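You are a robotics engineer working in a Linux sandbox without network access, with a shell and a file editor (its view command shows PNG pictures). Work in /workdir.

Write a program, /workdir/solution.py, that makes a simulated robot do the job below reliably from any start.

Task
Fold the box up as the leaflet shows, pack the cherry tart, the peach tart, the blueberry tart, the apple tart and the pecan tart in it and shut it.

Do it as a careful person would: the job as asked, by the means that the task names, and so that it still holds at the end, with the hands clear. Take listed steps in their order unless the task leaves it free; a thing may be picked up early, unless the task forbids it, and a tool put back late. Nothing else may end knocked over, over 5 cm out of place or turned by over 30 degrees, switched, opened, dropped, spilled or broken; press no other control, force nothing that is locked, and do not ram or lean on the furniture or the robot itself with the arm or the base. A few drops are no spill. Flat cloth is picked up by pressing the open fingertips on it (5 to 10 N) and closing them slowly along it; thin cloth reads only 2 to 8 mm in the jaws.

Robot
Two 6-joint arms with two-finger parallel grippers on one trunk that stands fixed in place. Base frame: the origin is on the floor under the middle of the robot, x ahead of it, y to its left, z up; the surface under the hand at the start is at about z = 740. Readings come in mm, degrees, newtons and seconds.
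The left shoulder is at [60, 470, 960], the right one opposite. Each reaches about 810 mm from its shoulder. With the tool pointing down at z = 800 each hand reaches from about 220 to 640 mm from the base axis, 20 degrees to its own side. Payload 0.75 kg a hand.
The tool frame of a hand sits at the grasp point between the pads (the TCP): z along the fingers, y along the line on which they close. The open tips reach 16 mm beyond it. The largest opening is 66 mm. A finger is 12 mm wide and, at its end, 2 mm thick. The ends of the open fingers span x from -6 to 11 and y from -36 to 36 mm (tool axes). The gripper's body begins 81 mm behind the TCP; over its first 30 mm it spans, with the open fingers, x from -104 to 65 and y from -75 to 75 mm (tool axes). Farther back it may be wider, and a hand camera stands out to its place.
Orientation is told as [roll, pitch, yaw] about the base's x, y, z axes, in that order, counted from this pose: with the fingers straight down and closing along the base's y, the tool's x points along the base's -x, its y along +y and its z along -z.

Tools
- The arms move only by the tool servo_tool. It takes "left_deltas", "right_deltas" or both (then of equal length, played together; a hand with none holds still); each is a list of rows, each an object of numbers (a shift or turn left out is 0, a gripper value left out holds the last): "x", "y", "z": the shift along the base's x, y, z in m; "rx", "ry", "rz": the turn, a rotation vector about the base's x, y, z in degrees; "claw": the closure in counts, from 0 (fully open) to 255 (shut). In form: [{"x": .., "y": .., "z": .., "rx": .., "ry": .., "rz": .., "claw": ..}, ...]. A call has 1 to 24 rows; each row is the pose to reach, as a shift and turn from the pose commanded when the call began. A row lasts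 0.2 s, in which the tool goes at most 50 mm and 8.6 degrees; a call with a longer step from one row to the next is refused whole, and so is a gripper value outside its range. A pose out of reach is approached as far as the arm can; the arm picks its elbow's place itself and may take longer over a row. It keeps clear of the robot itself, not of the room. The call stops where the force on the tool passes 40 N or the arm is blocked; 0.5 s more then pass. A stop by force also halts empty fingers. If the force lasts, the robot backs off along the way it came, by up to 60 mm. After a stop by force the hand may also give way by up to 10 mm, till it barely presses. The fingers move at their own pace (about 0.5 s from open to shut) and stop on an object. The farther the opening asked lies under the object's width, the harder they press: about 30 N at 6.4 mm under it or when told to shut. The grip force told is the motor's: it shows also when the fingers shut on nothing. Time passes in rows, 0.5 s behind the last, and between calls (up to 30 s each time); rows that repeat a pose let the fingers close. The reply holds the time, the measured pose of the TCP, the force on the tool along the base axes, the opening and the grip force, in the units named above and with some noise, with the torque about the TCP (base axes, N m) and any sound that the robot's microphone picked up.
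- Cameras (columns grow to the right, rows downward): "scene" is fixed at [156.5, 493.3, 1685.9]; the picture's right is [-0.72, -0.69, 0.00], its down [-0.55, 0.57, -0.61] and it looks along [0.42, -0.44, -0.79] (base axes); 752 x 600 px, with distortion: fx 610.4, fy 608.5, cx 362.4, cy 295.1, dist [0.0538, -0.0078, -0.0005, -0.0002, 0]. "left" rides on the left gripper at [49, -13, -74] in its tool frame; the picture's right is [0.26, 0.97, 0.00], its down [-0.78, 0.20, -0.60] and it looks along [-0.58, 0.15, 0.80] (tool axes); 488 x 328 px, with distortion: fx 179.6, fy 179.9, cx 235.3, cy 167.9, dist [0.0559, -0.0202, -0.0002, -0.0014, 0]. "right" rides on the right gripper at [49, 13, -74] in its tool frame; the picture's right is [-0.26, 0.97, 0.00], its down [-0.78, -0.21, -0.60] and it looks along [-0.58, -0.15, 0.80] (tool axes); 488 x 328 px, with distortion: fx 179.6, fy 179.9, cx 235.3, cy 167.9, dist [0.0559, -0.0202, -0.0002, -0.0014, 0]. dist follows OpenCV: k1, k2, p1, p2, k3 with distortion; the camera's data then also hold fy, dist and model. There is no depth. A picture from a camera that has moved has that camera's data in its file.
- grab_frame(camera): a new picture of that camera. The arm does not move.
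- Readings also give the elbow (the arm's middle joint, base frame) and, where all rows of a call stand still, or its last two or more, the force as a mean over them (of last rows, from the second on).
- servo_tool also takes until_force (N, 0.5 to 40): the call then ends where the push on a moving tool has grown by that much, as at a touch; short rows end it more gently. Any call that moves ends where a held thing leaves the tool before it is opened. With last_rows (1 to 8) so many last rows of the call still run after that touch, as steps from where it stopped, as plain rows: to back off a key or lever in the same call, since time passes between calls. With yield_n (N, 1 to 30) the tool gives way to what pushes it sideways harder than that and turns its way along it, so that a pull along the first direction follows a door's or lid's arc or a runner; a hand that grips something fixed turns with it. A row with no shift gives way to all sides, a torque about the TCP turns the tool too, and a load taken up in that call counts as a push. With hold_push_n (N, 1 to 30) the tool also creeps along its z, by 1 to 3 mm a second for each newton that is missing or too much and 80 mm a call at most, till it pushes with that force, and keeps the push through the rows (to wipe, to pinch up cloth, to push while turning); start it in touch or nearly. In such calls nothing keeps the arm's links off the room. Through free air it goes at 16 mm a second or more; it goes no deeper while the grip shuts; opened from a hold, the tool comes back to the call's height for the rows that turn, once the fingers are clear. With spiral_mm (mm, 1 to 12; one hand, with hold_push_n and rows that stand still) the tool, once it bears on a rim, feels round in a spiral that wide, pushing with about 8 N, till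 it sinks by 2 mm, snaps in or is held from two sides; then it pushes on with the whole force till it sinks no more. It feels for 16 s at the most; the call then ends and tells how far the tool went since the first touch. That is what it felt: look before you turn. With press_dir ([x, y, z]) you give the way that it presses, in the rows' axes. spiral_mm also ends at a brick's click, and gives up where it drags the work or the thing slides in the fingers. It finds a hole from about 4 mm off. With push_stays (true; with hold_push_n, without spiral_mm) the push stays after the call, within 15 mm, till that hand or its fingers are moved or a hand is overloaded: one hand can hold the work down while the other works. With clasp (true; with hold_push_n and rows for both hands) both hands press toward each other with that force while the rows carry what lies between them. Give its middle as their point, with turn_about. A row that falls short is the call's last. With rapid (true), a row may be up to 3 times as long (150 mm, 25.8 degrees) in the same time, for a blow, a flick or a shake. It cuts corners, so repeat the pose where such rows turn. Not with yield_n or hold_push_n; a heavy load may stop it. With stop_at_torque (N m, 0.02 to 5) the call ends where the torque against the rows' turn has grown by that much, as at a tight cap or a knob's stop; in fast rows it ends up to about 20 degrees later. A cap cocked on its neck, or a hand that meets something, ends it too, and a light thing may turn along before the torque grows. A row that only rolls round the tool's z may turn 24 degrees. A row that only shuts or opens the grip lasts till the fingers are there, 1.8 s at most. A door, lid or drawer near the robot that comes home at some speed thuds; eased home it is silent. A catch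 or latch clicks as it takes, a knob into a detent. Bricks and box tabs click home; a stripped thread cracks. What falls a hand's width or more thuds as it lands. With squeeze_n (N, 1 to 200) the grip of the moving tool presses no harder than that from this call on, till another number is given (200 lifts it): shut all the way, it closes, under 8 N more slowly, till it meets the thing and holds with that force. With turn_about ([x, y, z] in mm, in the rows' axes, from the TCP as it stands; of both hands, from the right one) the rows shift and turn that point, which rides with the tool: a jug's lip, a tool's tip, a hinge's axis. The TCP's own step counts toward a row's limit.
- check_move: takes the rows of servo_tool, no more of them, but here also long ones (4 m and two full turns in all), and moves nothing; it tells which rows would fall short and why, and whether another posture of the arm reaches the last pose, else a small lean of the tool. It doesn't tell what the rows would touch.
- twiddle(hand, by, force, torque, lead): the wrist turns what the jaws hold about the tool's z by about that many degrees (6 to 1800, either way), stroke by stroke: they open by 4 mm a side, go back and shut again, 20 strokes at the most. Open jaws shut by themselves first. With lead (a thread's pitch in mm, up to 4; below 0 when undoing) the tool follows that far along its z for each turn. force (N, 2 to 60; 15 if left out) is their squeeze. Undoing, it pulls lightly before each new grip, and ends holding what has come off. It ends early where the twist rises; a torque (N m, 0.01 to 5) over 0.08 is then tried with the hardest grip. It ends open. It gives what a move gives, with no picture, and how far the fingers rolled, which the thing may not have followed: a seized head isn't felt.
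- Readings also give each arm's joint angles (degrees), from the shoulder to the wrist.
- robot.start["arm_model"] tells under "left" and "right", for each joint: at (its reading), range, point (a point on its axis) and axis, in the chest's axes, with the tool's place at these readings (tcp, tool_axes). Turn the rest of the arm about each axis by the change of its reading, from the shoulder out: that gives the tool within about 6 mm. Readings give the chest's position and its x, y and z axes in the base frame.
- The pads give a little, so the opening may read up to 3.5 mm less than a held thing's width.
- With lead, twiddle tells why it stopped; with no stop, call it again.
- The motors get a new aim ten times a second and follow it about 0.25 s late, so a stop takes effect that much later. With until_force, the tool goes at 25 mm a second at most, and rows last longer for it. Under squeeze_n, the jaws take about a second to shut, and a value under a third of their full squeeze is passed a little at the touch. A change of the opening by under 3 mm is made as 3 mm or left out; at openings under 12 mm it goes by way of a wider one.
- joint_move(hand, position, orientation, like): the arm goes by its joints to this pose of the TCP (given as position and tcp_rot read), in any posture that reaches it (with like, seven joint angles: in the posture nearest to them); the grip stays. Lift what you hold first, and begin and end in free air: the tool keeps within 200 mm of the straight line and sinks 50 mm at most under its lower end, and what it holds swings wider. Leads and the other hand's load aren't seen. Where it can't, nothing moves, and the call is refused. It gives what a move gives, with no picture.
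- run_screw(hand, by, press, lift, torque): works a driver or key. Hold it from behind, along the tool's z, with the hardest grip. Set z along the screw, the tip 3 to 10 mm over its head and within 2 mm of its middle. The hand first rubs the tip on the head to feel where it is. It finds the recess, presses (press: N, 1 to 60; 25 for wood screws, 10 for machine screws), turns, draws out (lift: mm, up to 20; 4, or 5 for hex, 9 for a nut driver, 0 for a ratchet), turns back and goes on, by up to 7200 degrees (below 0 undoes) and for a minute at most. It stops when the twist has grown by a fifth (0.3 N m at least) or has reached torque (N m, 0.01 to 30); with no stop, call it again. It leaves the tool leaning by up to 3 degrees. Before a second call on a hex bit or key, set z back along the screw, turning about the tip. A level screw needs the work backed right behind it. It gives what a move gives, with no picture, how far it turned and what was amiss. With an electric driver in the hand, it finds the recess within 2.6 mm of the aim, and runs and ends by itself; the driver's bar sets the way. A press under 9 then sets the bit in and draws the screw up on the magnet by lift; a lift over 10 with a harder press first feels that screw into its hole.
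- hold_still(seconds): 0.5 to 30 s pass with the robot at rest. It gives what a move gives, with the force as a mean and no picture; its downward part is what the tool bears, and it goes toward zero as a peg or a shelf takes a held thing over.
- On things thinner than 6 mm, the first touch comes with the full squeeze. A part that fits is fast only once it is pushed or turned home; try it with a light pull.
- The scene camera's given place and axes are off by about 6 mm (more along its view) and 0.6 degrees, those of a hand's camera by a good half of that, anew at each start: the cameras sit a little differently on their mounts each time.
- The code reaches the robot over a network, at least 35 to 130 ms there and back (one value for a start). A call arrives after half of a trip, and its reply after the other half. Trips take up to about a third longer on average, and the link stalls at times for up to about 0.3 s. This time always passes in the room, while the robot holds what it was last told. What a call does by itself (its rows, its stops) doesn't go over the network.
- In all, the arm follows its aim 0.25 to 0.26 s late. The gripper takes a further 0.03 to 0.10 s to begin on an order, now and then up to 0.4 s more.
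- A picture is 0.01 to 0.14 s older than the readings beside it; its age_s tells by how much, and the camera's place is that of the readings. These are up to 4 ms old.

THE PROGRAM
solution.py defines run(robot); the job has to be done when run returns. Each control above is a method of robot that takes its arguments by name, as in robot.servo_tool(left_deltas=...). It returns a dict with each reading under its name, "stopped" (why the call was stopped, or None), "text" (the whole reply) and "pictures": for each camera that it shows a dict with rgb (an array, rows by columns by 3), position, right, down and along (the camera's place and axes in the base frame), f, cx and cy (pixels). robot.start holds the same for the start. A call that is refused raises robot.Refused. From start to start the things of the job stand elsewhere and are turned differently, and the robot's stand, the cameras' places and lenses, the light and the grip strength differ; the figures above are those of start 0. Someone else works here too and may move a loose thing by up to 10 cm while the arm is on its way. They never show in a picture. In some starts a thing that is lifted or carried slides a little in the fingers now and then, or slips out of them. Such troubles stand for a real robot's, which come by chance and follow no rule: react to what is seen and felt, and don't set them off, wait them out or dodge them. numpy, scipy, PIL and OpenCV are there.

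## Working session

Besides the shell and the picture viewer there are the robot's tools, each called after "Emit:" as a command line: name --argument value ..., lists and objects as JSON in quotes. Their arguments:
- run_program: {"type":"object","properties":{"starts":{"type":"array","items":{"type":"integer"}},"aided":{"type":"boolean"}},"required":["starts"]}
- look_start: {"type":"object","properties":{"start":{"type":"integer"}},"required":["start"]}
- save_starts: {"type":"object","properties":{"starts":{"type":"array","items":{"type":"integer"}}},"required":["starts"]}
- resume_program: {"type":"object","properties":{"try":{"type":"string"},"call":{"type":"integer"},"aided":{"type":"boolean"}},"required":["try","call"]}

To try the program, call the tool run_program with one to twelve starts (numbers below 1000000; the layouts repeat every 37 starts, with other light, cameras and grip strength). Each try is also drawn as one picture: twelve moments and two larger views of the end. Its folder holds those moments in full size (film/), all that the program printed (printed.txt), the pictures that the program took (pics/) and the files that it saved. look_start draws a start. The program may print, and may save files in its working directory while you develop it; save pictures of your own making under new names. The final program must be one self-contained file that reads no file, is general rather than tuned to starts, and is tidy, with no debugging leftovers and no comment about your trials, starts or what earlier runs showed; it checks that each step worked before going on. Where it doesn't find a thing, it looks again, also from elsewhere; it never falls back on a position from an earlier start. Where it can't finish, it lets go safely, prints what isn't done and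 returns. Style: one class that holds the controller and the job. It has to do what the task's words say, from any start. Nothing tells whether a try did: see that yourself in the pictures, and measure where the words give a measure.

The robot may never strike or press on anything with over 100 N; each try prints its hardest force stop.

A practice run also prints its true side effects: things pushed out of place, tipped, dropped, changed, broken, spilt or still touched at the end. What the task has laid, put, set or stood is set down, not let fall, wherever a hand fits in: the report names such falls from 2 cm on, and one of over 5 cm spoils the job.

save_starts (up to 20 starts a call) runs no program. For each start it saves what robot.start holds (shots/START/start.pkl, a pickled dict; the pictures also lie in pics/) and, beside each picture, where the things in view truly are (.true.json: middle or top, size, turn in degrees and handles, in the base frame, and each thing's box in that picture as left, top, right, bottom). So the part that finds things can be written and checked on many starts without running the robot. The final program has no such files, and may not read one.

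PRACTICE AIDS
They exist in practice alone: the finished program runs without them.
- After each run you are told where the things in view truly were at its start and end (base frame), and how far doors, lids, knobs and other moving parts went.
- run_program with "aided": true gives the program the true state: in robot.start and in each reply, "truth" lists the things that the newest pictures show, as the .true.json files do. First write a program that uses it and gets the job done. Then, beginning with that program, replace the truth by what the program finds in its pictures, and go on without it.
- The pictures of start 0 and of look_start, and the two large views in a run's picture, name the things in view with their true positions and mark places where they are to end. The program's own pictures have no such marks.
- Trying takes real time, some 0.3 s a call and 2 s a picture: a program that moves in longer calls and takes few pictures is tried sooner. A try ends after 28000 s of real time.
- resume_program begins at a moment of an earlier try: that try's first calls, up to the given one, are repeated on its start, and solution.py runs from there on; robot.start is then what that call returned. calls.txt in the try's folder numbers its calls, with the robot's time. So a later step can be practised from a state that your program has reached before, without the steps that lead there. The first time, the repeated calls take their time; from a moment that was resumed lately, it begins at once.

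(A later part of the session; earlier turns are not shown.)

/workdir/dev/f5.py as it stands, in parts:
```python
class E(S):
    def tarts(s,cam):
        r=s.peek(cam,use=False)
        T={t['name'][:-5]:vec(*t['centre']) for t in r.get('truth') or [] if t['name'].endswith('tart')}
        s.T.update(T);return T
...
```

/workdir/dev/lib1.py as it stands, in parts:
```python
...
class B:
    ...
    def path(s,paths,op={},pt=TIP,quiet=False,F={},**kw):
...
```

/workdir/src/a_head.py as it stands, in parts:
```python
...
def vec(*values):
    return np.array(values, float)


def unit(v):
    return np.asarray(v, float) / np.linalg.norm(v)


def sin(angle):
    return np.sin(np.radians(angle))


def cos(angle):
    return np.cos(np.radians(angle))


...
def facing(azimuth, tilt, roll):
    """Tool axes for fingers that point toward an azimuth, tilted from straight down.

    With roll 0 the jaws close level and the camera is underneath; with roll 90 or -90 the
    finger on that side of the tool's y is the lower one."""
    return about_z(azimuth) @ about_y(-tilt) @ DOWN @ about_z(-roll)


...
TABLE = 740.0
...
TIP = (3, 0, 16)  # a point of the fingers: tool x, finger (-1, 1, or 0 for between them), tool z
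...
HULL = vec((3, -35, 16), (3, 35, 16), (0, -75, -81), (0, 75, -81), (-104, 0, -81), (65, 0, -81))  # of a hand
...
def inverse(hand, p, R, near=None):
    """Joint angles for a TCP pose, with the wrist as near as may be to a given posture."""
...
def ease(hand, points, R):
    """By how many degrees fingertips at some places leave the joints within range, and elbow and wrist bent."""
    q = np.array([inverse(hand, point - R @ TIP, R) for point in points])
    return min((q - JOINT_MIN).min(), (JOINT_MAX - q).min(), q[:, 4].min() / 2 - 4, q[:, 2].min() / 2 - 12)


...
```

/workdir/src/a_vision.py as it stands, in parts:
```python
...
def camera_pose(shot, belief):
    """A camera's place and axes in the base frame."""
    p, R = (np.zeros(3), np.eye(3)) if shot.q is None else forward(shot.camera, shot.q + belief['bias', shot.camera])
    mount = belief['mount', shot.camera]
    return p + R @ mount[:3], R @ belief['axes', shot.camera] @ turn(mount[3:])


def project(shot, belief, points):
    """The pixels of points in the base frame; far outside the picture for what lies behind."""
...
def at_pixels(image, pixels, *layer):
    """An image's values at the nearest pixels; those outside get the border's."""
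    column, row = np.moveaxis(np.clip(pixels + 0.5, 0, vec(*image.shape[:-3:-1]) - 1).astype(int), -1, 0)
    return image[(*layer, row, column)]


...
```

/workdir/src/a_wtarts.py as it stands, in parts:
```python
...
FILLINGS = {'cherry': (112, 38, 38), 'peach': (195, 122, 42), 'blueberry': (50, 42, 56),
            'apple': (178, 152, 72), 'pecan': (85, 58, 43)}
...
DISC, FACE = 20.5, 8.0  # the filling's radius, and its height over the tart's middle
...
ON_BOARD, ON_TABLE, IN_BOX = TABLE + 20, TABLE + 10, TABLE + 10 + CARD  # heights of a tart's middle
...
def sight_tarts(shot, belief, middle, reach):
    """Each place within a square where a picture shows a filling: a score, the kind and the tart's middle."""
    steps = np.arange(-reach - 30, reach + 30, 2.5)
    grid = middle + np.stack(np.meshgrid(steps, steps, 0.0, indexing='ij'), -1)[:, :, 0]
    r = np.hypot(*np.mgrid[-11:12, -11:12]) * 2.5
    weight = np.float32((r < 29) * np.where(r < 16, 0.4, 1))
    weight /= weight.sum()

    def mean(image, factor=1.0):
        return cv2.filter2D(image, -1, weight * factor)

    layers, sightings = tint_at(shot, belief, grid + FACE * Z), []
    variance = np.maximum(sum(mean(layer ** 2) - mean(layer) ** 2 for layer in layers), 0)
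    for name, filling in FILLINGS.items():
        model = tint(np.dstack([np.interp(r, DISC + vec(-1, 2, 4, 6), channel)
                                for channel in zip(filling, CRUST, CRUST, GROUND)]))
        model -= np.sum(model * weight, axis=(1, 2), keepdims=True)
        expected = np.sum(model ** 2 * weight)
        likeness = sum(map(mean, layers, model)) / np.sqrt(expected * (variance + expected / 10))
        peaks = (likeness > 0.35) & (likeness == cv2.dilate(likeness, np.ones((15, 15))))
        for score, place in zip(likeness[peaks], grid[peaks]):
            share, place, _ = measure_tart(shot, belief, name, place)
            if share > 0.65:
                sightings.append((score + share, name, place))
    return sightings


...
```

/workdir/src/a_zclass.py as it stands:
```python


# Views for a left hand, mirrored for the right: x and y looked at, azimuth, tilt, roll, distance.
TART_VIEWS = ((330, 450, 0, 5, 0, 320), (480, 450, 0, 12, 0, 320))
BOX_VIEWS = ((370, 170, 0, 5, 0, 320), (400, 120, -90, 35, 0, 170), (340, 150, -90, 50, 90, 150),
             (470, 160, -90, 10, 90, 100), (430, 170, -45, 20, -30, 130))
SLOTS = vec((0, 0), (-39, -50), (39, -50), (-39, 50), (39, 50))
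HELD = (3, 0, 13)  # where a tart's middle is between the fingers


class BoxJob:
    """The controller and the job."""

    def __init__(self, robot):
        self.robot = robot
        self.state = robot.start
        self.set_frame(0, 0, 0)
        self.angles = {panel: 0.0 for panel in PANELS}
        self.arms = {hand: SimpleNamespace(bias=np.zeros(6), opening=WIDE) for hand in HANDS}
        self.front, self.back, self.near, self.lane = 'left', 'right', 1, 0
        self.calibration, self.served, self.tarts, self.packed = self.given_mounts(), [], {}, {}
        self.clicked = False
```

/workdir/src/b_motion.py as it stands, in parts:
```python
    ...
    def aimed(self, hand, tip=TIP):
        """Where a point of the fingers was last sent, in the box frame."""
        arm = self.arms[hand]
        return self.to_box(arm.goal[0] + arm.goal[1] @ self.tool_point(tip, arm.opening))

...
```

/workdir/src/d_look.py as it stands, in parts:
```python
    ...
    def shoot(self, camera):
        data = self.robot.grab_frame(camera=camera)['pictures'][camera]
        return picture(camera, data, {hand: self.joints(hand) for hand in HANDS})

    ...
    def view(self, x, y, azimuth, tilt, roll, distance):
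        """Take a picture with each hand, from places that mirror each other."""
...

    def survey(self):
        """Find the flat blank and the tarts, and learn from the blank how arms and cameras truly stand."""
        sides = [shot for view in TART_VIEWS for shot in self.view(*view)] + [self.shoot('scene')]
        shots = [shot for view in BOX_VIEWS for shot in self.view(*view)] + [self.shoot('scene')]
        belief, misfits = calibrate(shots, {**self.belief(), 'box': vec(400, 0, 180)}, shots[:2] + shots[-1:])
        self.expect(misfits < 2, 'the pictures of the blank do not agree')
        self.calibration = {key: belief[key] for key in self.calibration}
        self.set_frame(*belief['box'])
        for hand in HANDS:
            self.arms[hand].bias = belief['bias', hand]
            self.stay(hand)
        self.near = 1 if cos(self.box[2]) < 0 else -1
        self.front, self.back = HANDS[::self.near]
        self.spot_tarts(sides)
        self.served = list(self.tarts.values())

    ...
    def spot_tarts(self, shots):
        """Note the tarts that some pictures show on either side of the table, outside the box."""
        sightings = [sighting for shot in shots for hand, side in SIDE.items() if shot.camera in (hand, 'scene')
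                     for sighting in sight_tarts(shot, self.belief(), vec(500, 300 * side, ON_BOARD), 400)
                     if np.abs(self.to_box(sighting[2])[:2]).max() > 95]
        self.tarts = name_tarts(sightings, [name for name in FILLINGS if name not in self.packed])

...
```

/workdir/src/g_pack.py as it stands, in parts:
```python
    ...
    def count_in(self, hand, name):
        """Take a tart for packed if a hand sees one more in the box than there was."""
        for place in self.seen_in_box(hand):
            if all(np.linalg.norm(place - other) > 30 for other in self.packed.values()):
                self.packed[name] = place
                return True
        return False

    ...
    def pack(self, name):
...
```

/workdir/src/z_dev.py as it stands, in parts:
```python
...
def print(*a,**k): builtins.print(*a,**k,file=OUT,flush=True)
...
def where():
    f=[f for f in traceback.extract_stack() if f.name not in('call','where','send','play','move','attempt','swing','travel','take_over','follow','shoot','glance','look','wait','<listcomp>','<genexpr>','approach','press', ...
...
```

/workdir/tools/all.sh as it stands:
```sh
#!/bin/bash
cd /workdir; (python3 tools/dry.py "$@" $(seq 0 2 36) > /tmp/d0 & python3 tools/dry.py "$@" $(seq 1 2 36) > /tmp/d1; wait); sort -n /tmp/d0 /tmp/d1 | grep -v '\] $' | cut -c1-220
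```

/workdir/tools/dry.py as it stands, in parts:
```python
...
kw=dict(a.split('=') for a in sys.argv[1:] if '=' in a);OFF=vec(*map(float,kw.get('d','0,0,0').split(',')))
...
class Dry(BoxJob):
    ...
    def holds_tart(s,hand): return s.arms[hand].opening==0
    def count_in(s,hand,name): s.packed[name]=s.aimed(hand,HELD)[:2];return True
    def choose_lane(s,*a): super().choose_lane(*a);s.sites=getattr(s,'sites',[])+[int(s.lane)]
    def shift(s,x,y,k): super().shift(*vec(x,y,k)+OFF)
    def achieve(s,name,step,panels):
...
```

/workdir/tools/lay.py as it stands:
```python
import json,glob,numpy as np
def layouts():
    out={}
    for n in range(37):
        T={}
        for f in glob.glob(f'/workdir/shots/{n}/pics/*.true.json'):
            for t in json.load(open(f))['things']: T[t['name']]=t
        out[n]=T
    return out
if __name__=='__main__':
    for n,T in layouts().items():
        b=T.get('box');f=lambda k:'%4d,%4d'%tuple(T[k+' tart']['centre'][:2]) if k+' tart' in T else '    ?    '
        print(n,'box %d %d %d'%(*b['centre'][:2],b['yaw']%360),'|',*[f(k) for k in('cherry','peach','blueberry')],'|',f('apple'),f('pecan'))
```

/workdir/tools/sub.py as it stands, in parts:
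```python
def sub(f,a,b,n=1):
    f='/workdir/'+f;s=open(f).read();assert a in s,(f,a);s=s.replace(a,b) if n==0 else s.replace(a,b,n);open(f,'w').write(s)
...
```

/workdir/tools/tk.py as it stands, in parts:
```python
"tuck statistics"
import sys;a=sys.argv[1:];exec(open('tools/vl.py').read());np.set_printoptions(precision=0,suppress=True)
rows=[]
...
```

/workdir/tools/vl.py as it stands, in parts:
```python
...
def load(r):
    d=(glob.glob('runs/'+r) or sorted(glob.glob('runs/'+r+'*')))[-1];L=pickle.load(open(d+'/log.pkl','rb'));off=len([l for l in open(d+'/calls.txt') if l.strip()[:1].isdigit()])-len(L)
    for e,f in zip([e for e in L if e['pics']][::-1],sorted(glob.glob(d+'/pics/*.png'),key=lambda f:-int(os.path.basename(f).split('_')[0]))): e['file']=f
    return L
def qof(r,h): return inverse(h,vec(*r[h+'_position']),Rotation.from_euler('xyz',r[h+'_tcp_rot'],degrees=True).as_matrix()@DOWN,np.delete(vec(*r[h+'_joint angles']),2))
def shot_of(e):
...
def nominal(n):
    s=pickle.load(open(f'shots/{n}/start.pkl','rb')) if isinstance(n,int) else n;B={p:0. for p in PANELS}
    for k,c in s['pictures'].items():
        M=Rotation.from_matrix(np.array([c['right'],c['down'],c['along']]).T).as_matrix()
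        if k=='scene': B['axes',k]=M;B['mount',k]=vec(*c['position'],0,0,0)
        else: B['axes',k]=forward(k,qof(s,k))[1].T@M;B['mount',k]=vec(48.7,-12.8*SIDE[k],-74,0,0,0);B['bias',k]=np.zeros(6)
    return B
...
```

```bash
cd /workdir && python3 tools/lay.py; cat > tools/sv.py <<'E'
"survey views of saved tries: how plainly each tart shows (camera data from the json only)"
import json
exec(open('tools/vl.py').read())
from lay import layouts
LAY=layouts()
def jshot(f):
    c=json.load(open(f[:-3]+'json'));cam=f.split('_')[-1][:-4]
    s=SimpleNamespace(camera=cam,q=None,rgb=cv2.imread(f)[:,:,::-1].astype(np.float32),lens=np.array([[c['f'],0,c['cx']],[0,c['fy'],c['cy']],[0,0,1]]),distortion=vec(*c['dist']))
    return s,{('axes',cam):Rotation.from_matrix(vec(c['right'],c['down'],c['along']).T).as_matrix(),('mount',cam):vec(*c['position'],0,0,0)}
def pics(d): return sorted(glob.glob(d+'/pics/*.png'),key=lambda f:int(os.path.basename(f).split('_')[0]))
if __name__=='__main__':
  src=open('src/a_wtarts.py').read().replace('if share > 0.65:','if 1:').replace('(score + share, name, place)','(score, share, name, place)').replace('likeness > 0.35','likeness > 0.2');exec(src)
  out=[]
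  for d in sorted(sum((glob.glob(f'runs/{r}_*') for r in sys.argv[1:]),[])):
    n=int(d.split('start')[1]);T=LAY[n%37];P=[f for f in pics(d) if '000_' not in f][:5]
    for name in FILLINGS:
        if name+' tart' not in T: continue
        t=vec(*T[name+' tart']['centre']);h='left' if t[1]>0 else 'right';row=[]
        for f in [f for f in P if h in f or 'scene' in f]:
            s,B=jshot(f);S=[x for x in sight_tarts(s,B,t,40) if np.linalg.norm(x[3]-t)<40]
            best=max(S,key=lambda x:min(x[0]-.35,0)*5+x[1],default=(0,0));eye,ax=camera_pose(s,B)
            ring=project(s,B,t+FACE*Z+20.5*vec(*[(cos(a),sin(a),0) for a in range(0,360,10)]));w=min(cv2.minAreaRect(ring.astype(np.float32))[1])
            row.append((best[0],best[1],w,*ring.mean(0)))
        out.append((n,name,t,row));ok=[r[0]>.35 and r[1]>.65 for r in row]
        if sum(ok[:2])<1 or max(r[1] for r in row[:2])<.8: print(n,n%37,name,t[:2],*['| %.2f %.2f w%.0f'%r[:3] for r in row])
  pickle.dump(out,open('v/sv.pkl','wb'));print(len(out))
E
python3 tools/sv.py 067 068 077 078 080
```

```text
0 box 431 75 180 |  523,-367  610,-392  698,-408 |  523, 419  617, 415
1 box 390 73 147 |  405,-430  465,-362  518,-289 |  466, 507  553, 473
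2 box 409 4 151 |  425,-386  514,-371  601,-348 |  510, 373  604, 370
3 box 401 148 143 |  445,-520  447,-430  440,-340 |  683, 447  598, 407
4 box 361 -12 350 |  308,-324  397,-311  484,-289 |  308, 472  359, 551
5 box 420 98 184 |  381,-425  460,-383  535,-332 |  389, 559  295, 564
6 box 375 143 205 |  623,-452  547,-403  468,-361 |  392, 498  485, 513
7 box 464 -21 185 |  274,-467  350,-516  430,-558 |  498, 374  471, 284
8 box 432 175 172 |  541,-274  451,-287  364,-308 |  578, 480  487, 459
9 box 414 -105 15 |  547,-506  614,-445  674,-378 |  378, 399  471, 414
10 box 392 -23 148 |  326,-444  326,-534  336,-624 |  399, 405  350, 324
11 box 415 126 176 |  499,-315  447,-388  403,-467 |  424, 452  503, 504
12 box 364 -73 170 |  444,-499  533,-487  621,-467 |  441, 477  371, 414
13 box 397 -151 148 |  539,-484  477,-551  423,-622 |  453, 340  364, 309
14 box 428 88 176 |  621,-509  621,-419  612,-329 |  390, 517  347, 434
15 box 430 179 178 |  499,-377  418,-337  333,-306 |  433, 583  393, 498
16 box 349 18 176 |  596,-591  568,-506  531,-424 |  508, 412  471, 499
17 box 464 57 188 |  587,-413  506,-453  430,-501 |  487, 356  467, 448
18 box 474 28 159 |  329,-426  416,-401  500,-369 |  546, 442  627, 491
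19 box 454 65 182 |  517,-561  480,-479  434,-401 |  501, 457  495, 551
20 box 437 105 150 |  517,-355  529,-444  549,-532 |  552, 497  483, 434
21 box 476 32 183 |  409,-465  361,-541  321,-622 |  395, 391  328, 324
22 box 361 40 198 |  360,-645  334,-558  300,-475 |  409, 318  315, 320
23 box 323 91 199 |  565,-297  524,-378  492,-462 |  572, 489  479, 501
24 box 405 46 185 |  446,-450  516,-506  592,-556 |  485, 422  534, 502
25 box 412 113 144 |  633,-362  562,-417  496,-479 |  451, 450  527, 505
26 box 389 61 186 |  336,-574  417,-535  494,-488 |  534, 333  626, 350
27 box 376 97 153 |  307,-379  395,-399  484,-410 |  439, 479  355, 436
28 box 450 56 178 |  619,-432  529,-426  439,-429 |  552, 434  468, 476
29 box 393 125 176 |  396,-375  425,-460  462,-542 |  537, 389  619, 342
30 box 389 -100 0 |  343,-477  432,-493  522,-500 |  404, 372  314, 345
31 box 408 91 152 |  437,-537  474,-454  503,-369 |  486, 376  541, 453
32 box 330 70 159 |  516,-312  605,-298  692,-275 |  424, 415  335, 444
33 box 365 39 203 |  373,-398  461,-420  550,-434 |  439, 451  516, 505
34 box 474 -2 163 |  321,-443  410,-462  499,-472 |  501, 378  540, 292
35 box 478 -16 171 |  398,-526  488,-536  578,-536 |  331, 299  418, 336
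36 box 450 120 171 |     ?         ?      407,-398 |  503, 494  488, 401
14 14 blueberry [ 612. -329.] | 0.34 0.23 w11 | 0.39 0.42 w14 | 0.24 0.07 w8
20 20 apple [552. 497.] | 0.60 0.28 w12 | 0.63 0.72 w17 | 0.59 0.50 w10
26 26 pecan [626. 350.] | 0.36 0.55 w10 | 0.30 0.00 w14 | 0.41 0.68 w24
217 32 peach [ 605. -298.] | 0.00 0.00 w11 | 0.61 0.72 w15 | 0.75 0.95 w20
217 32 blueberry [ 692. -275.] | 0.22 0.00 w9 | 0.00 0.00 w11 | 0.77 1.00 w18
372 2 blueberry [ 601. -348.] | 0.31 0.00 w11 | 0.60 0.65 w15 | 0.37 0.40 w22
743 3 apple [683. 447.] | 0.61 0.20 w9 | 0.63 0.62 w11 | 0.61 1.00 w26
755 15 apple [433. 583.] | 0.00 0.00 w15 | 0.20 0.23 w22 | 0.53 0.85 w34
755 15 pecan [393. 498.] | 0.29 0.45 w19 | 0.27 0.47 w28 | 0.65 1.00 w29
772 32 blueberry [ 692. -275.] | 0.00 0.00 w9 | 0.00 0.00 w11 | 0.36 0.70 w19
824 10 cherry [ 326. -444.] | 0.33 1.00 w24 | 0.00 0.00 w36 | 0.87 1.00 w15
328870 14 blueberry [ 612. -329.] | 0.34 0.23 w11 | 0.50 0.55 w14 | 0.50 0.78 w8
555022 22 peach [ 334. -558.] | 0.87 0.78 w20 | 0.21 0.00 w31 | 0.72 1.00 w24
777285 26 pecan [626. 350.] | 0.31 0.42 w10 | 0.36 0.47 w14 | 0.24 0.23 w8
906529 29 pecan [619. 342.] | 0.34 0.23 w10 | 0.30 0.70 w14 | 0.53 0.93 w13
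92506 6 apple [392. 498.] | 0.73 0.75 w19 | 0.21 0.00 w28 | 0.63 0.97 w28
296
```

```bash
cd /workdir && cp -r src old/src6 && cat > tools/cov.py <<'E'
"coverage of the table by tart views"
exec(open('tools/sv.py').read().split("if __name__")[0])
LEAF=pickle.load(open('v/leaf.pkl','rb'))
mask=np.zeros((328,488),np.uint8)
for d in sorted(glob.glob('runs/078_*')+glob.glob('runs/080_*')):
    f=[f for f in pics(d) if 'left' in f][1];im=cv2.imread(f).max(2);dark=cv2.morphologyEx((im<.36*np.percentile(im,90)).astype(np.uint8),cv2.MORPH_OPEN,np.ones((5,5)));mask=mask+dark
mask=(mask>=3).astype(np.uint8);mask[:60]=0
n,lab,st,_=cv2.connectedComponentsWithStats(mask);m2=np.zeros_like(mask)
for i in range(1,n):
    if st[i,4]>3000: m2[lab==i]=1
cs,_=cv2.findContours(m2,cv2.RETR_EXTERNAL,cv2.CHAIN_APPROX_NONE);cv2.drawContours(m2,cs,-1,1,-1);mask=cv2.dilate(m2,np.ones((7,7)));mask[:4]=mask[-4:]=1;mask[:,:4]=mask[:,-4:]=1
B=nominal(0);c=json.load(open('shots/0/pics/000_left.json'))
xs,ys=np.arange(190,801,20),np.arange(190,751,20);G=vec(*[(x,y,ON_BOARD+FACE) for x in xs for y in ys]);RING=vec(*[(cos(a),sin(a),0) for a in range(0,360,20)])
def pose(v):
    x,y,az,tilt,roll,dist=v;R=facing(az,tilt,roll);return vec(x,y,TABLE)-dist*R[:,2],R
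def widths(v):
    p,R=pose(v);s=SimpleNamespace(camera='left',q=inverse('left',p,R),lens=np.array([[c['f'],0,c['cx']],[0,c['fy'],c['cy']],[0,0,1]]),distortion=vec(*c['dist']))
    free=at_pixels(mask,project(s,B,G[:,None]+30*RING)).max(1)==0;px=project(s,B,G[:,None]+20.5*RING)
    return np.linalg.norm(px[:,:9]-px[:,9:],axis=2).min(1)*free
def margin(v):
    p,R=pose(v);P=p+np.vstack([HULL,vec((-112,0,-125),(-112,25,-80),(-112,-25,-80))])@R.T;m=999
    for C in LEAF.values():
        A=np.array([unit(C[1]-C[0]),unit(C[3]-C[0]),np.cross(unit(C[1]-C[0]),unit(C[3]-C[0]))]).T
        for s in (1,-1):
            l=(P*(1,s,1)-C[0])@A;m=min(m,np.linalg.norm(l-np.clip(l,0,(421,302,0)),axis=1).min())
    return ease('left',[p+R@TIP],R),m,P[:,2].min()-TABLE
def table(V):
    W=np.sort([widths(v) for v in V],0)
    for v in V: print(v,'ease %.0f leaf %.0f low %.0f'%margin(v),pose(v)[0].round())
    print('     ',*['%5d'%y for y in ys[::2]])
    for i,x in list(enumerate(xs))[::2]: print('%5d'%x,*['%2.0f/%2.0f'%(W[-1,i*len(ys)+j],W[-2,i*len(ys)+j]) for j in range(0,len(ys),2)])
if __name__=='__main__':
    table(TART_VIEWS[:2])
    core=(G[:,0]>=270)&(G[:,0]<=710)&(G[:,1]>=270)&(G[:,1]<=650);reach=np.hypot(G[:,0]-60,G[:,1]-470)<720;wt=np.where(core,1,.35)*reach
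    C=[v for v in product(range(300,751,50),range(250,701,50),(-40,-20,0,20,40),(5,15,25),(0,),(250,280)) if (lambda m:m[0]>5 and m[1]>70 and m[2]>215)(margin(v))];print(len(C))
    W=np.array([widths(v) for v in C],np.float32);base=[widths(v) for v in TART_VIEWS[:2]]
    def top2(ws): s=np.sort(ws+[0*G[:,0]]*2,0);return s[-1],s[-2]
    def gain(a,b): f=lambda w:np.clip((w-12)/10,0,1);return (2*f(np.maximum(a,W))+f(np.maximum(b,np.minimum(a,W))))@wt/3/wt.sum()
    for k in (2,3,4,5):
        pick=[]
        for i in range(k): pick.append(gain(*top2(base+[W[j] for j in pick])).argmax())
        for r in range(3):
            for i in range(k): g=gain(*top2(base+[W[j] for j in pick[:i]+pick[i+1:]]));pick[i]=g.argmax()
        print(k,round(g.max(),3),[C[j] for j in pick])
        if k==4: table(list(TART_VIEWS[:2])+[C[j] for j in pick])
E
python3 tools/cov.py
```

```text
(330, 450, 0, 5, 0, 320) ease 39 leaf 363 low 303 [ 302.  450. 1059.]
(480, 450, 0, 12, 0, 320) ease 33 leaf 280 low 297 [ 413.  450. 1053.]
        190   230   270   310   350   390   430   470   510   550   590   630   670   710   750
  190  0/ 0  0/ 0  0/ 0  0/ 0  0/ 0  0/ 0  0/ 0  0/ 0  0/ 0  0/ 0  0/ 0  0/ 0  0/ 0  0/ 0  0/ 0
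  230  0/ 0  0/ 0  0/ 0  0/ 0  0/ 0  0/ 0  0/ 0  0/ 0  0/ 0  0/ 0  0/ 0 24/ 0  0/ 0  0/ 0  0/ 0
  270  0/ 0  0/ 0  0/ 0  0/ 0  0/ 0  0/ 0  0/ 0 26/ 0 25/ 0 24/ 0 23/ 0  0/ 0  0/ 0  0/ 0  0/ 0
  310  0/ 0  0/ 0  0/ 0  0/ 0 24/ 0 24/ 0 24/ 0 24/ 0 23/ 0 22/ 0 21/ 0 20/ 0  0/ 0  0/ 0  0/ 0
  350 22/ 0 22/ 0 22/ 0 22/ 0 22/ 0 22/ 0 22/ 0 22/ 0 21/ 0 20/ 0 19/ 0 18/ 0  0/ 0  0/ 0  0/ 0
  390 19/ 0 19/ 0 19/ 0 19/ 0 20/ 0 20/ 0 20/ 0 20/ 0 19/ 0 18/ 0 24/17 16/ 0  0/ 0  0/ 0  0/ 0
  430 17/ 0 17/ 0  0/ 0  0/ 0  0/ 0  0/ 0 26/18 26/17 25/17 23/16 22/ 0  0/ 0  0/ 0  0/ 0  0/ 0
  470  0/ 0  0/ 0 23/ 0 23/ 0 23/ 0 23/ 0 23/16 23/15 22/15 21/14 19/ 0 18/ 0  0/ 0  0/ 0  0/ 0
  510 20/ 0 20/ 0 20/ 0 20/ 0 20/ 0 20/ 0 21/14 21/13 20/13 18/13 17/ 0 16/ 0 15/ 0  0/ 0  0/ 0
  550 17/ 0 17/ 0 17/ 0 17/ 0 18/ 0 18/12 18/12 18/12 17/12 16/11 15/11 14/ 0  0/ 0  0/ 0  0/ 0
  590 15/ 0  0/ 0  0/ 0  0/ 0  0/ 0 11/ 0 16/11 15/11 15/11 14/10 13/10  0/ 0  0/ 0  0/ 0  0/ 0
  630  0/ 0  0/ 0  0/ 0  0/ 0  0/ 0 10/ 0 13/10 13/10 13/10 12/ 9  9/ 0  0/ 0  0/ 0  0/ 0  0/ 0
  670  0/ 0  0/ 0  0/ 0  0/ 0  9/ 0  9/ 0 12/ 9 12/ 9 11/ 9 11/ 9 11/ 8  0/ 0  0/ 0  0/ 0  0/ 0
  710  0/ 0  0/ 0  0/ 0  0/ 0  8/ 0 11/ 8 10/ 8 10/ 8 10/ 8 10/ 8 10/ 8  0/ 0  0/ 0  0/ 0  0/ 0
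  750  0/ 0  0/ 0  0/ 0  0/ 0  8/ 0  9/ 8  9/ 8  9/ 7  9/ 7  9/ 7  9/ 7  7/ 0  0/ 0  0/ 0  0/ 0
  790  0/ 0  0/ 0  0/ 0  0/ 0  7/ 0  8/ 7  8/ 7  8/ 7  8/ 7  8/ 7  8/ 7  6/ 0  6/ 0  0/ 0  0/ 0
1976
2 0.488 [(600, 500, 0, 5, 0, 280), (350, 550, 0, 5, 0, 280)]
3 0.57 [(600, 500, 0, 5, 0, 280), (350, 550, 0, 5, 0, 280), (600, 500, -40, 5, 0, 280)]
4 0.644 [(550, 600, -40, 5, 0, 280), (300, 500, -20, 5, 0, 280), (600, 500, -40, 5, 0, 280), (600, 350, -40, 5, 0, 280)]
(330, 450, 0, 5, 0, 320) ease 39 leaf 363 low 303 [ 302.  450. 1059.]
(480, 450, 0, 12, 0, 320) ease 33 leaf 280 low 297 [ 413.  450. 1053.]
(550, 600, -40, 5, 0, 280) ease 19 leaf 220 low 263 [ 531.  616. 1019.]
(300, 500, -20, 5, 0, 280) ease 36 leaf 374 low 263 [ 277.  508. 1019.]
(600, 500, -40, 5, 0, 280) ease 13 leaf 140 low 263 [ 581.  516. 1019.]
(600, 350, -40, 5, 0, 280) ease 11 leaf 120 low 263 [ 581.  366. 1019.]
        190   230   270   310   350   390   430   470   510   550   590   630   670   710   750
  190  0/ 0  0/ 0  0/ 0  0/ 0  0/ 0  0/ 0  0/ 0  0/ 0  0/ 0  0/ 0  0/ 0  0/ 0  0/ 0  0/ 0  0/ 0
  230  0/ 0 23/ 0 24/ 0  0/ 0  0/ 0  0/ 0  0/ 0  0/ 0  0/ 0  0/ 0  0/ 0 24/ 0  0/ 0  0/ 0  0/ 0
  270 19/ 0 20/ 0 21/ 0 22/ 0 24/ 0 25/ 0 26/ 0 27/26 28/25 28/24 27/23 27/ 0 26/ 0  0/ 0  0/ 0
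  310  0/ 0  0/ 0  0/ 0  0/ 0 24/21 24/22 24/23 24/24 25/23 25/22 24/21 24/20  0/ 0  0/ 0  0/ 0
  350 22/ 0 22/ 0 22/ 0 22/ 0 22/ 0 22/ 0 22/21 22/22 23/21 22/20 21/19 21/18  0/ 0  0/ 0  0/ 0
  390 19/ 0 19/ 0 19/ 0 19/ 0 22/20 20/ 0 20/18 20/19 19/19 19/18 24/19 18/16 18/ 0  0/ 0  0/ 0
  430 17/ 0 17/ 0 17/ 0 18/ 0 20/ 0 22/ 0 26/24 26/17 25/17 23/17 22/ 0  0/ 0  0/ 0  0/ 0  0/ 0
  470 25/18 20/ 0 23/21 24/23 23/ 0 23/20 23/22 24/23 26/22 21/15 19/ 0 18/ 0  0/ 0  0/ 0  0/ 0
  510 23/20 25/20 27/20 21/20 23/20 26/20 21/14 21/21 23/20 26/18 27/17 29/16 15/ 0  0/ 0  0/ 0
  550 21/17 22/17 25/17 27/17 29/21 23/18 25/18 27/18 29/17 23/16 25/15 26/14 27/ 0 28/ 0  0/ 0
  590 15/ 0  0/ 0 22/ 0 24/ 9 26/10 27/11 28/23 25/15 26/19 27/21 28/23 24/ 0 24/ 0 25/ 0 25/ 0
  630  0/ 0  0/ 0 20/ 8 22/ 8 24/ 9 24/10 25/21 26/23 26/24 25/19 25/20 26/21 26/21 22/ 0  0/ 0
  670  0/ 0  8/ 0 18/ 8 20/ 8 21/ 9 22/17 22/19 23/20 21/15 22/17 22/18 23/18 19/ 0 19/ 0  0/ 0
  710 14/ 0 15/ 7 16/ 7 17/ 7 18/14 19/15 19/17 20/18 18/14 19/15 20/15 20/ 0  0/ 0  0/ 0  0/ 0
  750 13/ 6 14/ 6 14/ 6 15/12 16/13 14/10 15/11 18/15 16/12 13/ 9  9/ 7 18/ 7  0/ 0  0/ 0  0/ 0
  790 11/ 6 12/10 13/10 14/11 12/ 9 12/10 13/10 14/11 11/ 8 12/ 8  8/ 7  6/ 0  6/ 0  0/ 0  0/ 0
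5 0.701 [(550, 550, 20, 5, 0, 280), (300, 600, 20, 5, 0, 280), (600, 550, -40, 5, 0, 280), (600, 350, -40, 5, 0, 280), (300, 350, -20, 5, 0, 280)]
```

```bash
cd /workdir && cat > /tmp/cov2.py <<'E'
__name__='x';exec(open('tools/cov.py').read());cv2.imwrite('v/b.png',mask*255)
core=(G[:,0]>=270)&(G[:,0]<=710)&(G[:,1]>=270)&(G[:,1]<=650);reach=np.hypot(G[:,0]-60,G[:,1]-470)<720;wt=np.where(core,1,.35)*reach
def ok(v):
    p,R=pose(v)
    if ease('left',[p+R@TIP],R)<10 or p[1]<290 or abs(inverse('left',p,R)[5])>110: return False
    m=margin(v);return m[1]>100 and m[2]>225
C=[v for v in product(range(200,701,50),range(250,701,50),(-90,-60,-30,0,30,60,90),(-20,-10,0),(0,),(260,300)) if ok(v)];print(len(C))
W=np.array([widths(v) for v in C],np.float32)
def top2(ws): s=np.sort(ws+[0*G[:,0]]*2,0);return s[-1],s[-2]
def gain(a,b): f=lambda w:np.clip((w-13)/7,0,1);return (2*f(np.maximum(a,W))+f(np.maximum(b,np.minimum(a,W))))@wt/3/wt.sum()
rng=np.random.default_rng(0)
for k in (3,4,5,6):
    best=(0,)
    for t in range(12):
        pick=list(rng.integers(len(C),size=k))
        for r in range(4):
            for i in range(k): g=gain(*top2([W[j] for j in pick[:i]+pick[i+1:]]));pick[i]=g.argmax()
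        best=max(best,(g.max(),pick))
    print(k,round(best[0],3),[C[j] for j in best[1]])
    if k in (5,): table([C[j] for j in best[1]])
E
time python3 /tmp/cov2.py
```

```text
2429
3 0.608 [(550, 650, -90, -20, 0, 300), (450, 300, 90, -20, 0, 300), (300, 500, 0, -20, 0, 300)]
4 0.712 [(300, 500, 0, -20, 0, 300), (500, 300, 90, -20, 0, 300), (350, 350, 90, -20, 0, 300), (600, 650, -90, -20, 0, 260)]
5 0.783 [(600, 650, -90, -20, 0, 260), (350, 250, 90, -20, 0, 300), (250, 550, 0, -20, 0, 300), (400, 400, 0, -20, 0, 260), (450, 350, 60, -20, 0, 300)]
(600, 650, -90, -20, 0, 260) ease 10 leaf 112 low 230 [600. 561. 984.]
(350, 250, 90, -20, 0, 300) ease 34 leaf 312 low 268 [ 350.  353. 1022.]
(250, 550, 0, -20, 0, 300) ease 26 leaf 278 low 268 [ 353.  550. 1022.]
(400, 400, 0, -20, 0, 260) ease 19 leaf 113 low 230 [489. 400. 984.]
(450, 350, 60, -20, 0, 300) ease 21 leaf 187 low 268 [ 501.  439. 1022.]
        190   230   270   310   350   390   430   470   510   550   590   630   670   710   750
  190 23/ 0 22/ 0 21/ 0  0/ 0  0/ 0  0/ 0  0/ 0  0/ 0  0/ 0  0/ 0 25/ 0 24/14 24/14 23/13 12/ 0
  230 24/ 0 23/ 0 22/ 0 21/ 0  0/ 0  0/ 0  0/ 0 26/ 0 26/ 0 25/16 24/15 24/14 23/14 22/13 13/ 0
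  270 24/ 0 23/ 0 23/ 0 22/ 0 27/24 26/20 26/19 25/18 25/17 24/16 23/16 23/15 22/14 22/21 13/ 0
  310 25/ 0 24/ 0 26/23 26/22 26/24 25/23 25/21 24/20 24/18 23/17 22/16 22/15 21/15 14/ 0 13/ 0
  350  0/ 0 25/ 0 25/24 25/23 24/22 23/21 28/22 27/21 26/23 22/17 29/22 21/16 15/ 0 14/ 0 14/ 0
  390  0/ 0 26/ 0 25/ 0 30/24 29/24 28/23 27/22 26/21 25/18 24/21 29/21 31/20 15/ 0 14/ 0 14/ 0
  430 30/ 0 29/27 29/25 28/26 27/24 27/23 26/22 25/21 24/21 23/20 28/20 30/19 15/ 0 15/ 0 14/ 0
  470 28/16 28/ 0 26/ 0 26/25 25/ 0 26/24 25/22 24/21 20/19 19/19 18/ 0 29/18  0/ 0 15/ 0 14/14
  510 16/ 0 16/ 0 26/17 26/25 25/ 0 25/24 24/23 23/22 20/18 19/18 18/18 28/17 16/ 0 15/ 0 14/ 0
  550 15/ 0 16/ 0 27/17 26/26 25/19 23/20 22/21 21/21 20/17 19/17 18/17 28/17 29/16 15/ 0 14/ 0
  590 15/ 0 16/ 0 27/16 26/26 25/18 22/19 21/21 22/20 23/20 25/19 26/18 27/17 28/16 15/ 0 14/ 0
  630 15/ 0 15/ 0 27/16 27/25 25/21 20/19 20/20 21/19 23/16 24/18 25/18 26/17 27/16 15/14 14/14
  670 14/ 0 15/ 0 27/16 25/17 20/17 19/18 19/19 21/18 22/18 23/15 24/17 25/17 26/16 28/15 14/13
  710 14/ 0 15/ 0 26/15 25/16 19/17 18/ 0 18/15 17/15 17/15 14/ 0 14/ 0 24/16 25/16 26/15 14/13
  750 14/ 0 14/ 0 26/15 18/16 18/ 0 17/ 0 17/14 16/14 16/14 16/14 15/13 23/13 24/15 15/12 14/12
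  790 13/ 0 14/ 0 15/ 0 17/ 0 17/ 0 16/ 0 16/14 16/14 15/13 15/13 14/13 12/ 0 12/ 0 15/12 14/12
6 0.841 [(250, 500, -90, -20, 0, 300), (450, 250, 90, -20, 0, 300), (600, 600, -90, -20, 0, 260), (500, 350, 90, -20, 0, 300), (250, 600, 0, -20, 0, 300), (550, 650, -90, -20, 0, 300)]
real	0m35.457s
user	0m51.006s
sys	0m4.963s
```

```bash
cd /workdir && sed -e 's/^for k in (3,4,5,6):/base=[widths(v) for v in TART_VIEWS[:2]]\nfor k in (3,4):/' -e 's/top2(\[W\[j\]/top2(base+[W[j]/' -e 's/if k in (5,): table(\[/if 1: table(list(TART_VIEWS[:2])+[/' -e 's/(-20,-10,0),(0,),(260,300)/(-25,-15),(0,),(280,300)/' -e 's/m\[2\]>225/m[2]>240/' -e 's/R)<10 or p\[1\]<290/R)<14 or p[1]<330/' /tmp/cov2.py > /tmp/cov3.py; python3 /tmp/cov3.py
```

```text
1205
3 0.775 [(550, 700, -90, -25, 0, 300), (350, 550, 0, -25, 0, 280), (300, 350, 0, -25, 0, 280)]
(330, 450, 0, 5, 0, 320) ease 39 leaf 363 low 303 [ 302.  450. 1059.]
(480, 450, 0, 12, 0, 320) ease 33 leaf 280 low 297 [ 413.  450. 1053.]
(550, 700, -90, -25, 0, 300) ease 20 leaf 165 low 259 [ 550.  573. 1012.]
(350, 550, 0, -25, 0, 280) ease 15 leaf 177 low 241 [468. 550. 994.]
(300, 350, 0, -25, 0, 280) ease 20 leaf 171 low 241 [418. 350. 994.]
        190   230   270   310   350   390   430   470   510   550   590   630   670   710   750
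  190  0/ 0  0/ 0  0/ 0  0/ 0  0/ 0  0/ 0  0/ 0  0/ 0  0/ 0  0/ 0 23/ 0  0/ 0  0/ 0 20/ 0 18/ 0
  230  0/ 0  0/ 0  0/ 0  0/ 0  0/ 0  0/ 0 25/ 0 25/ 0 24/ 0  0/ 0  0/ 0 24/ 0  0/ 0  0/ 0  0/ 0
  270  0/ 0  0/ 0  0/ 0 27/ 0 27/ 0 26/ 0 25/ 0 26/24 25/23 24/ 0 27/23 27/ 0 25/ 0 24/ 0 18/ 0
  310 29/ 0 28/ 0 27/ 0 26/ 0 26/24 25/24 24/24 24/23 23/22 27/22 26/21 27/25 28/24 23/ 0 18/ 0
  350 28/22 27/22 26/22 26/22 25/22 24/22 28/23 28/22 27/21 26/20 25/19 26/24 27/23 23/ 0 18/ 0
  390 19/ 0 19/ 0 30/19 29/19 29/24 28/24 27/23 27/20 26/19 25/18 24/24 26/24 27/23 22/ 0 17/ 0
  430 17/17 18/17 29/ 0 28/ 0 28/24 23/ 0 26/22 26/17 25/25 24/23 24/22 25/23 26/ 0 27/ 0  0/ 0
  470 17/ 0 17/ 0 23/18 23/23 23/23 23/22 23/21 23/15 22/15 24/21 23/19 22/18 25/ 0 26/ 0  0/ 0
  510 20/ 0 20/17 20/18 22/20 22/20 21/20 21/20 21/21 22/20 23/18 22/17 24/21 25/15 25/ 0  0/ 0
  550 17/ 0 17/17 17/17 21/18 21/18 20/19 20/20 20/18 22/21 22/22 23/21 23/14 24/ 0 25/ 0 25/ 0
  590 15/ 0 16/ 0 17/ 0 21/17 20/18 20/18 19/19 20/18 22/21 22/21 22/20 23/20 23/ 0 24/ 0 25/ 0
  630  0/ 0 16/ 0 20/16 20/17 19/17 19/18 19/18 19/18 21/20 21/20 21/20 22/19 23/ 0 23/ 0 24/ 0
  670  0/ 0 15/ 0 20/16 19/16 19/17 18/18 18/12 21/17 20/17 19/11 19/11 21/19 22/18 22/ 0 23/ 0
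  710  0/ 0 15/ 0 19/16 18/16 18/17 18/11 17/10 20/17 19/16 19/16 18/10 18/ 0 21/17 22/17 22/ 0
  750  0/ 0 19/15 18/15 18/16 17/ 8 17/ 9 17/ 9 19/16 19/16 18/15 18/ 9 17/ 7 17/ 0 16/ 0 16/ 0
  790  0/ 0 14/ 0  0/ 0  0/ 0  7/ 0  8/ 7  8/ 7 18/ 8 18/ 8 18/ 8 17/ 8 17/ 6 16/ 6 16/ 0 15/ 0
4 0.835 [(550, 700, -90, -25, 0, 300), (300, 350, 0, -25, 0, 280), (350, 550, 0, -25, 0, 280), (300, 250, 90, -25, 0, 300)]
(330, 450, 0, 5, 0, 320) ease 39 leaf 363 low 303 [ 302.  450. 1059.]
(480, 450, 0, 12, 0, 320) ease 33 leaf 280 low 297 [ 413.  450. 1053.]
(550, 700, -90, -25, 0, 300) ease 20 leaf 165 low 259 [ 550.  573. 1012.]
(300, 350, 0, -25, 0, 280) ease 20 leaf 171 low 241 [418. 350. 994.]
(350, 550, 0, -25, 0, 280) ease 15 leaf 177 low 241 [468. 550. 994.]
(300, 250, 90, -25, 0, 300) ease 35 leaf 350 low 259 [ 300.  377. 1012.]
        190   230   270   310   350   390   430   470   510   550   590   630   670   710   750
  190 23/ 0 23/ 0 22/ 0 22/ 0  0/ 0  0/ 0  0/ 0  0/ 0  0/ 0 18/ 0 23/17 17/ 0 16/ 0 20/16 18/ 0
  230 24/ 0 24/ 0 23/ 0 22/ 0 22/ 0 21/ 0 25/20 25/20 24/19 18/ 0 18/ 0 24/17 17/ 0 16/ 0 16/ 0
  270 25/ 0 24/ 0 24/ 0 27/23 27/22 26/22 25/21 26/24 25/23 24/19 27/23 27/18 25/17 24/16 18/16
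  310 29/ 0 28/25 27/24 26/24 26/24 25/24 24/24 24/23 23/22 27/22 26/21 27/25 28/24 23/17 18/16
  350 28/22 27/26 26/25 26/24 25/22 24/22 28/23 28/22 27/21 26/20 25/19 26/24 27/23 23/17 18/17
  390 19/ 0 27/19 30/26 29/25 29/24 28/24 27/23 27/20 26/19 25/18 24/24 26/24 27/23 22/17 17/17
  430 17/17 18/17 29/26 28/26 28/24 23/ 0 26/22 26/17 25/25 24/23 24/22 25/23 26/ 0 27/ 0 17/ 0
  470 17/ 0 17/ 0 27/23 26/23 23/23 23/22 23/21 23/15 22/15 24/21 23/19 22/18 25/ 0 26/ 0  0/ 0
  510 20/ 0 20/17 28/20 27/22 22/20 21/20 21/20 21/21 22/20 23/18 22/17 24/21 25/15 25/ 0  0/ 0
  550 17/ 0 17/17 17/17 27/21 26/21 20/19 20/20 20/18 22/21 22/22 23/21 23/14 24/ 0 25/ 0 25/ 0
  590 15/ 0 16/ 0 17/ 0 28/21 27/20 20/18 19/19 20/18 22/21 22/21 22/20 23/20 23/ 0 24/ 0 25/ 0
  630  0/ 0 16/ 0 20/16 20/17 19/17 19/18 19/18 19/18 21/20 21/20 21/20 22/19 23/ 0 23/ 0 24/ 0
  670  0/ 0 15/ 0 20/16 19/16 19/17 18/18 18/12 21/17 20/17 19/11 19/11 21/19 22/18 22/ 0 23/ 0
  710  0/ 0 15/ 0 19/16 18/16 18/17 18/11 17/10 20/17 19/16 19/16 18/10 18/ 0 21/17 22/17 22/ 0
  750  0/ 0 19/15 18/15 18/16 17/ 8 17/ 9 17/ 9 19/16 19/16 18/15 18/ 9 17/ 7 17/ 0 16/ 0 16/ 0
  790  0/ 0 14/ 0  0/ 0  0/ 0  7/ 0  8/ 7  8/ 7 18/ 8 18/ 8 18/ 8 17/ 8 17/ 6 16/ 6 16/ 0 15/ 0
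```

```bash
cd /workdir && sed -e 's/^base=.*/FIVE=list(TART_VIEWS[:2])+[(550, 700, -90, -25, 0, 300), (350, 550, 0, -25, 0, 280), (300, 350, 0, -25, 0, 280)];base=[widths(v) for v in FIVE];wt=np.where(core,1,.8)*reach/' -e 's/for k in (3,4):/for k in (3,):/' -e 's/table(list(TART_VIEWS\[:2\])/table(FIVE/' /tmp/cov3.py > /tmp/cov4.py; python3 /tmp/cov4.py; cat tools/sub.py; cat tools/mk.sh; grep -n "TART_VIEWS" src/*.py
```

```text
1205
3 0.876 [(550, 500, -90, -25, 0, 280), (200, 700, 0, -25, 0, 280), (250, 250, 90, -25, 0, 300)]
(330, 450, 0, 5, 0, 320) ease 39 leaf 363 low 303 [ 302.  450. 1059.]
(480, 450, 0, 12, 0, 320) ease 33 leaf 280 low 297 [ 413.  450. 1053.]
(550, 700, -90, -25, 0, 300) ease 20 leaf 165 low 259 [ 550.  573. 1012.]
(350, 550, 0, -25, 0, 280) ease 15 leaf 177 low 241 [468. 550. 994.]
(300, 350, 0, -25, 0, 280) ease 20 leaf 171 low 241 [418. 350. 994.]
(550, 500, -90, -25, 0, 280) ease 15 leaf 124 low 241 [550. 382. 994.]
(200, 700, 0, -25, 0, 280) ease 28 leaf 376 low 241 [318. 700. 994.]
(250, 250, 90, -25, 0, 300) ease 36 leaf 393 low 259 [ 250.  377. 1012.]
        190   230   270   310   350   390   430   470   510   550   590   630   670   710   750
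  190 24/ 0 24/ 0 23/ 0 22/ 0 22/ 0 21/ 0 21/ 0 20/ 0 19/ 0 18/ 0 28/23 27/17 27/17 26/20 25/18
  230  0/ 0 24/ 0 24/ 0 23/ 0 23/ 0 22/ 0 25/21 29/25 29/24 28/19 27/18 27/24 26/17 25/17 24/16
  270  0/ 0 25/ 0 25/ 0 27/24 27/23 26/23 29/29 29/26 28/25 27/24 27/23 27/18 25/25 24/24 24/18
  310 29/ 0 28/26 27/25 26/24 26/24 25/24 29/24 30/24 23/22 27/22 26/21 27/25 28/24 24/23 23/18
  350 28/22 27/27 26/26 26/25 25/22 24/22 28/28 29/28 27/21 26/20 25/19 26/24 27/24 23/23 22/18
  390 19/ 0 19/ 0 30/27 29/26 29/24 28/24 27/27 28/27 26/19 25/18 24/24 26/24 27/23 22/22 21/17
  430 17/17 18/17 29/27 28/26 28/24 23/ 0 26/22 28/26 28/25 24/23 24/22 25/23 26/22 27/21 20/ 0
  470 21/17 17/ 0 28/23 27/23 26/23 23/22 23/21 27/23 28/22 24/21 23/19 22/21 25/21 26/20 20/ 0
  510 20/20 21/20 22/20 28/23 27/22 21/20 25/21 26/21 27/22 23/18 22/17 24/21 25/20 25/20 19/ 0
  550 20/17 20/17 21/17 22/21 23/21 24/20 25/20 25/20 26/22 22/22 23/21 23/20 24/19 25/19 25/18
  590 19/15 20/16 21/17 22/21 22/20 23/20 24/19 25/20 25/22 26/22 22/20 23/20 23/19 24/18 25/18
  630 19/ 0 19/16 20/16 20/17 22/19 22/19 23/19 24/19 24/21 25/21 21/20 22/19 23/18 23/18 24/17
  670 18/ 0 15/ 0 20/16 19/16 19/17 18/18 18/12 23/21 24/20 24/19 19/18 21/19 22/18 22/17 23/17
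  710  0/ 0 15/ 0 19/16 18/16 18/17 18/11 17/10 22/20 23/19 23/19 24/18 18/ 0 21/17 22/17 22/ 0
  750  0/ 0 19/15 18/15 18/16 17/ 8 17/ 9 17/ 9 19/16 19/16 18/15 18/ 9 17/ 7 17/ 0 16/ 0 16/ 0
  790  0/ 0 14/ 0  0/ 0  0/ 0  7/ 0  8/ 7  8/ 7 18/ 8 18/ 8 18/ 8 17/ 8 17/ 6 16/ 6 16/ 0 15/ 0
def sub(f,a,b,n=1):
    f='/workdir/'+f;s=open(f).read();assert a in s,(f,a);s=s.replace(a,b) if n==0 else s.replace(a,b,n);open(f,'w').write(s)
def method(f,name,text):
    "replace a method (or function) by new text"
    import re
    f='/workdir/'+f;s=open(f).read();m=re.search(r'^( *)def '+name+r'\(',s,re.M);ind=m[1]
    e=re.search(r'\n+(?= {0,%d}[^ \n])'%len(ind),s[m.end():]);end=m.end()+e.start() if e else len(s.rstrip())
    s=s[:m.start()]+text.strip('\n')+s[end:];open(f,'w').write(s)
#!/bin/bash
# mk.sh [dev/state.py ...] : build with the dev harness
cd /workdir; cat src/[a-y]_*.py src/z_dev.py "$@" | sed "s/hand cannot reach its place')/hand cannot reach its place ' + str(asked.round()) + where())/" > solution.py; python3 -m pyflakes solution.py 2>/dev/null | head
src/a_zclass.py:4:TART_VIEWS = ((330, 450, 0, 5, 0, 320), (480, 450, 0, 12, 0, 320))
src/d_look.py:31:        sides = [shot for view in TART_VIEWS for shot in self.view(*view)] + [self.shoot('scene')]
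src/g_pack.py:86:            self.spot_tarts([shot for view in TART_VIEWS for shot in self.view(*view)] + [self.shoot('scene')])
```

```bash
cd /workdir && python3 - <<'E'
exec(open('tools/sub.py').read())
sub('src/a_zclass.py',"TART_VIEWS = ((330, 450, 0, 5, 0, 320), (480, 450, 0, 12, 0, 320))\n",
"""TART_VIEWS = ((330, 450, 0, 5, 0, 320), (300, 350, 0, -25, 0, 280), (350, 550, 0, -25, 0, 280),
              (550, 700, -90, -25, 0, 300), (480, 450, 0, 12, 0, 320))
FURTHER_VIEWS = ((550, 500, -90, -25, 0, 280), (200, 630, 0, -25, 0, 280), (250, 250, 90, -25, 0, 300))
""")
sub('src/d_look.py',"""    def survey(self):""",'''    def tour(self, views):
        """Take pictures from several views, and one with the fixed camera."""
        return [shot for view in views for shot in self.view(*view)] + [self.shoot('scene')]

    def survey(self):''')
sub('src/d_look.py',"""        sides = [shot for view in TART_VIEWS for shot in self.view(*view)] + [self.shoot('scene')]
        shots = [shot for view in BOX_VIEWS for shot in self.view(*view)] + [self.shoot('scene')]
""","""        sides, shots = self.tour(TART_VIEWS), self.tour(BOX_VIEWS)
""")
sub('src/g_pack.py',"self.spot_tarts([shot for view in TART_VIEWS for shot in self.view(*view)] + [self.shoot('scene')])","self.spot_tarts(self.tour(FURTHER_VIEWS + TART_VIEWS))")
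# dry run that also goes through the repeat search
s=open('tools/dry.py').read()
s=s.replace("    def choose_lane(s,*a)","    def pack(s,name):\n        if 'lost' in kw and name==kw['lost']: s.tarts.pop(name);s.lost=True\n        super().pack(name)\n    def choose_lane(s,*a)")
s=s.replace("    def count_in(s,hand,name): s.packed[name]=s.aimed(hand,HELD)[:2];return True","    def count_in(s,hand,name):\n        if vars(s).pop('lost',0): return False\n        s.packed[name]=s.aimed(hand,HELD)[:2];return True")
open('tools/dry.py','w').write(s)
E
diff -r old/src6 src; time tools/all.sh lost=pecan
```

```text
diff -r old/src6/a_zclass.py src/a_zclass.py
4c4,6
< TART_VIEWS = ((330, 450, 0, 5, 0, 320), (480, 450, 0, 12, 0, 320))
---
> TART_VIEWS = ((330, 450, 0, 5, 0, 320), (300, 350, 0, -25, 0, 280), (350, 550, 0, -25, 0, 280),
>               (550, 700, -90, -25, 0, 300), (480, 450, 0, 12, 0, 320))
> FURTHER_VIEWS = ((550, 500, -90, -25, 0, 280), (200, 630, 0, -25, 0, 280), (250, 250, 90, -25, 0, 300))
diff -r old/src6/d_look.py src/d_look.py
28a29,32
>     def tour(self, views):
>         """Take pictures from several views, and one with the fixed camera."""
>         return [shot for view in views for shot in self.view(*view)] + [self.shoot('scene')]
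> 
31,32c35
<         sides = [shot for view in TART_VIEWS for shot in self.view(*view)] + [self.shoot('scene')]
<         shots = [shot for view in BOX_VIEWS for shot in self.view(*view)] + [self.shoot('scene')]
---
>         sides, shots = self.tour(TART_VIEWS), self.tour(BOX_VIEWS)
diff -r old/src6/g_pack.py src/g_pack.py
86c86
<             self.spot_tarts([shot for view in TART_VIEWS for shot in self.view(*view)] + [self.shoot('scene')])
---
>             self.spot_tarts(self.tour(FURTHER_VIEWS + TART_VIEWS))
1 [140, 100] inspect:gap=11 fold_wing:gap=13
8 [140, 105] inspect:gap=11 fold_wing:gap=13
15 [135, 80] inspect:gap=15 fold_wing:gap=17
real	2m59.183s
user	5m39.677s
sys	0m1.210s
```

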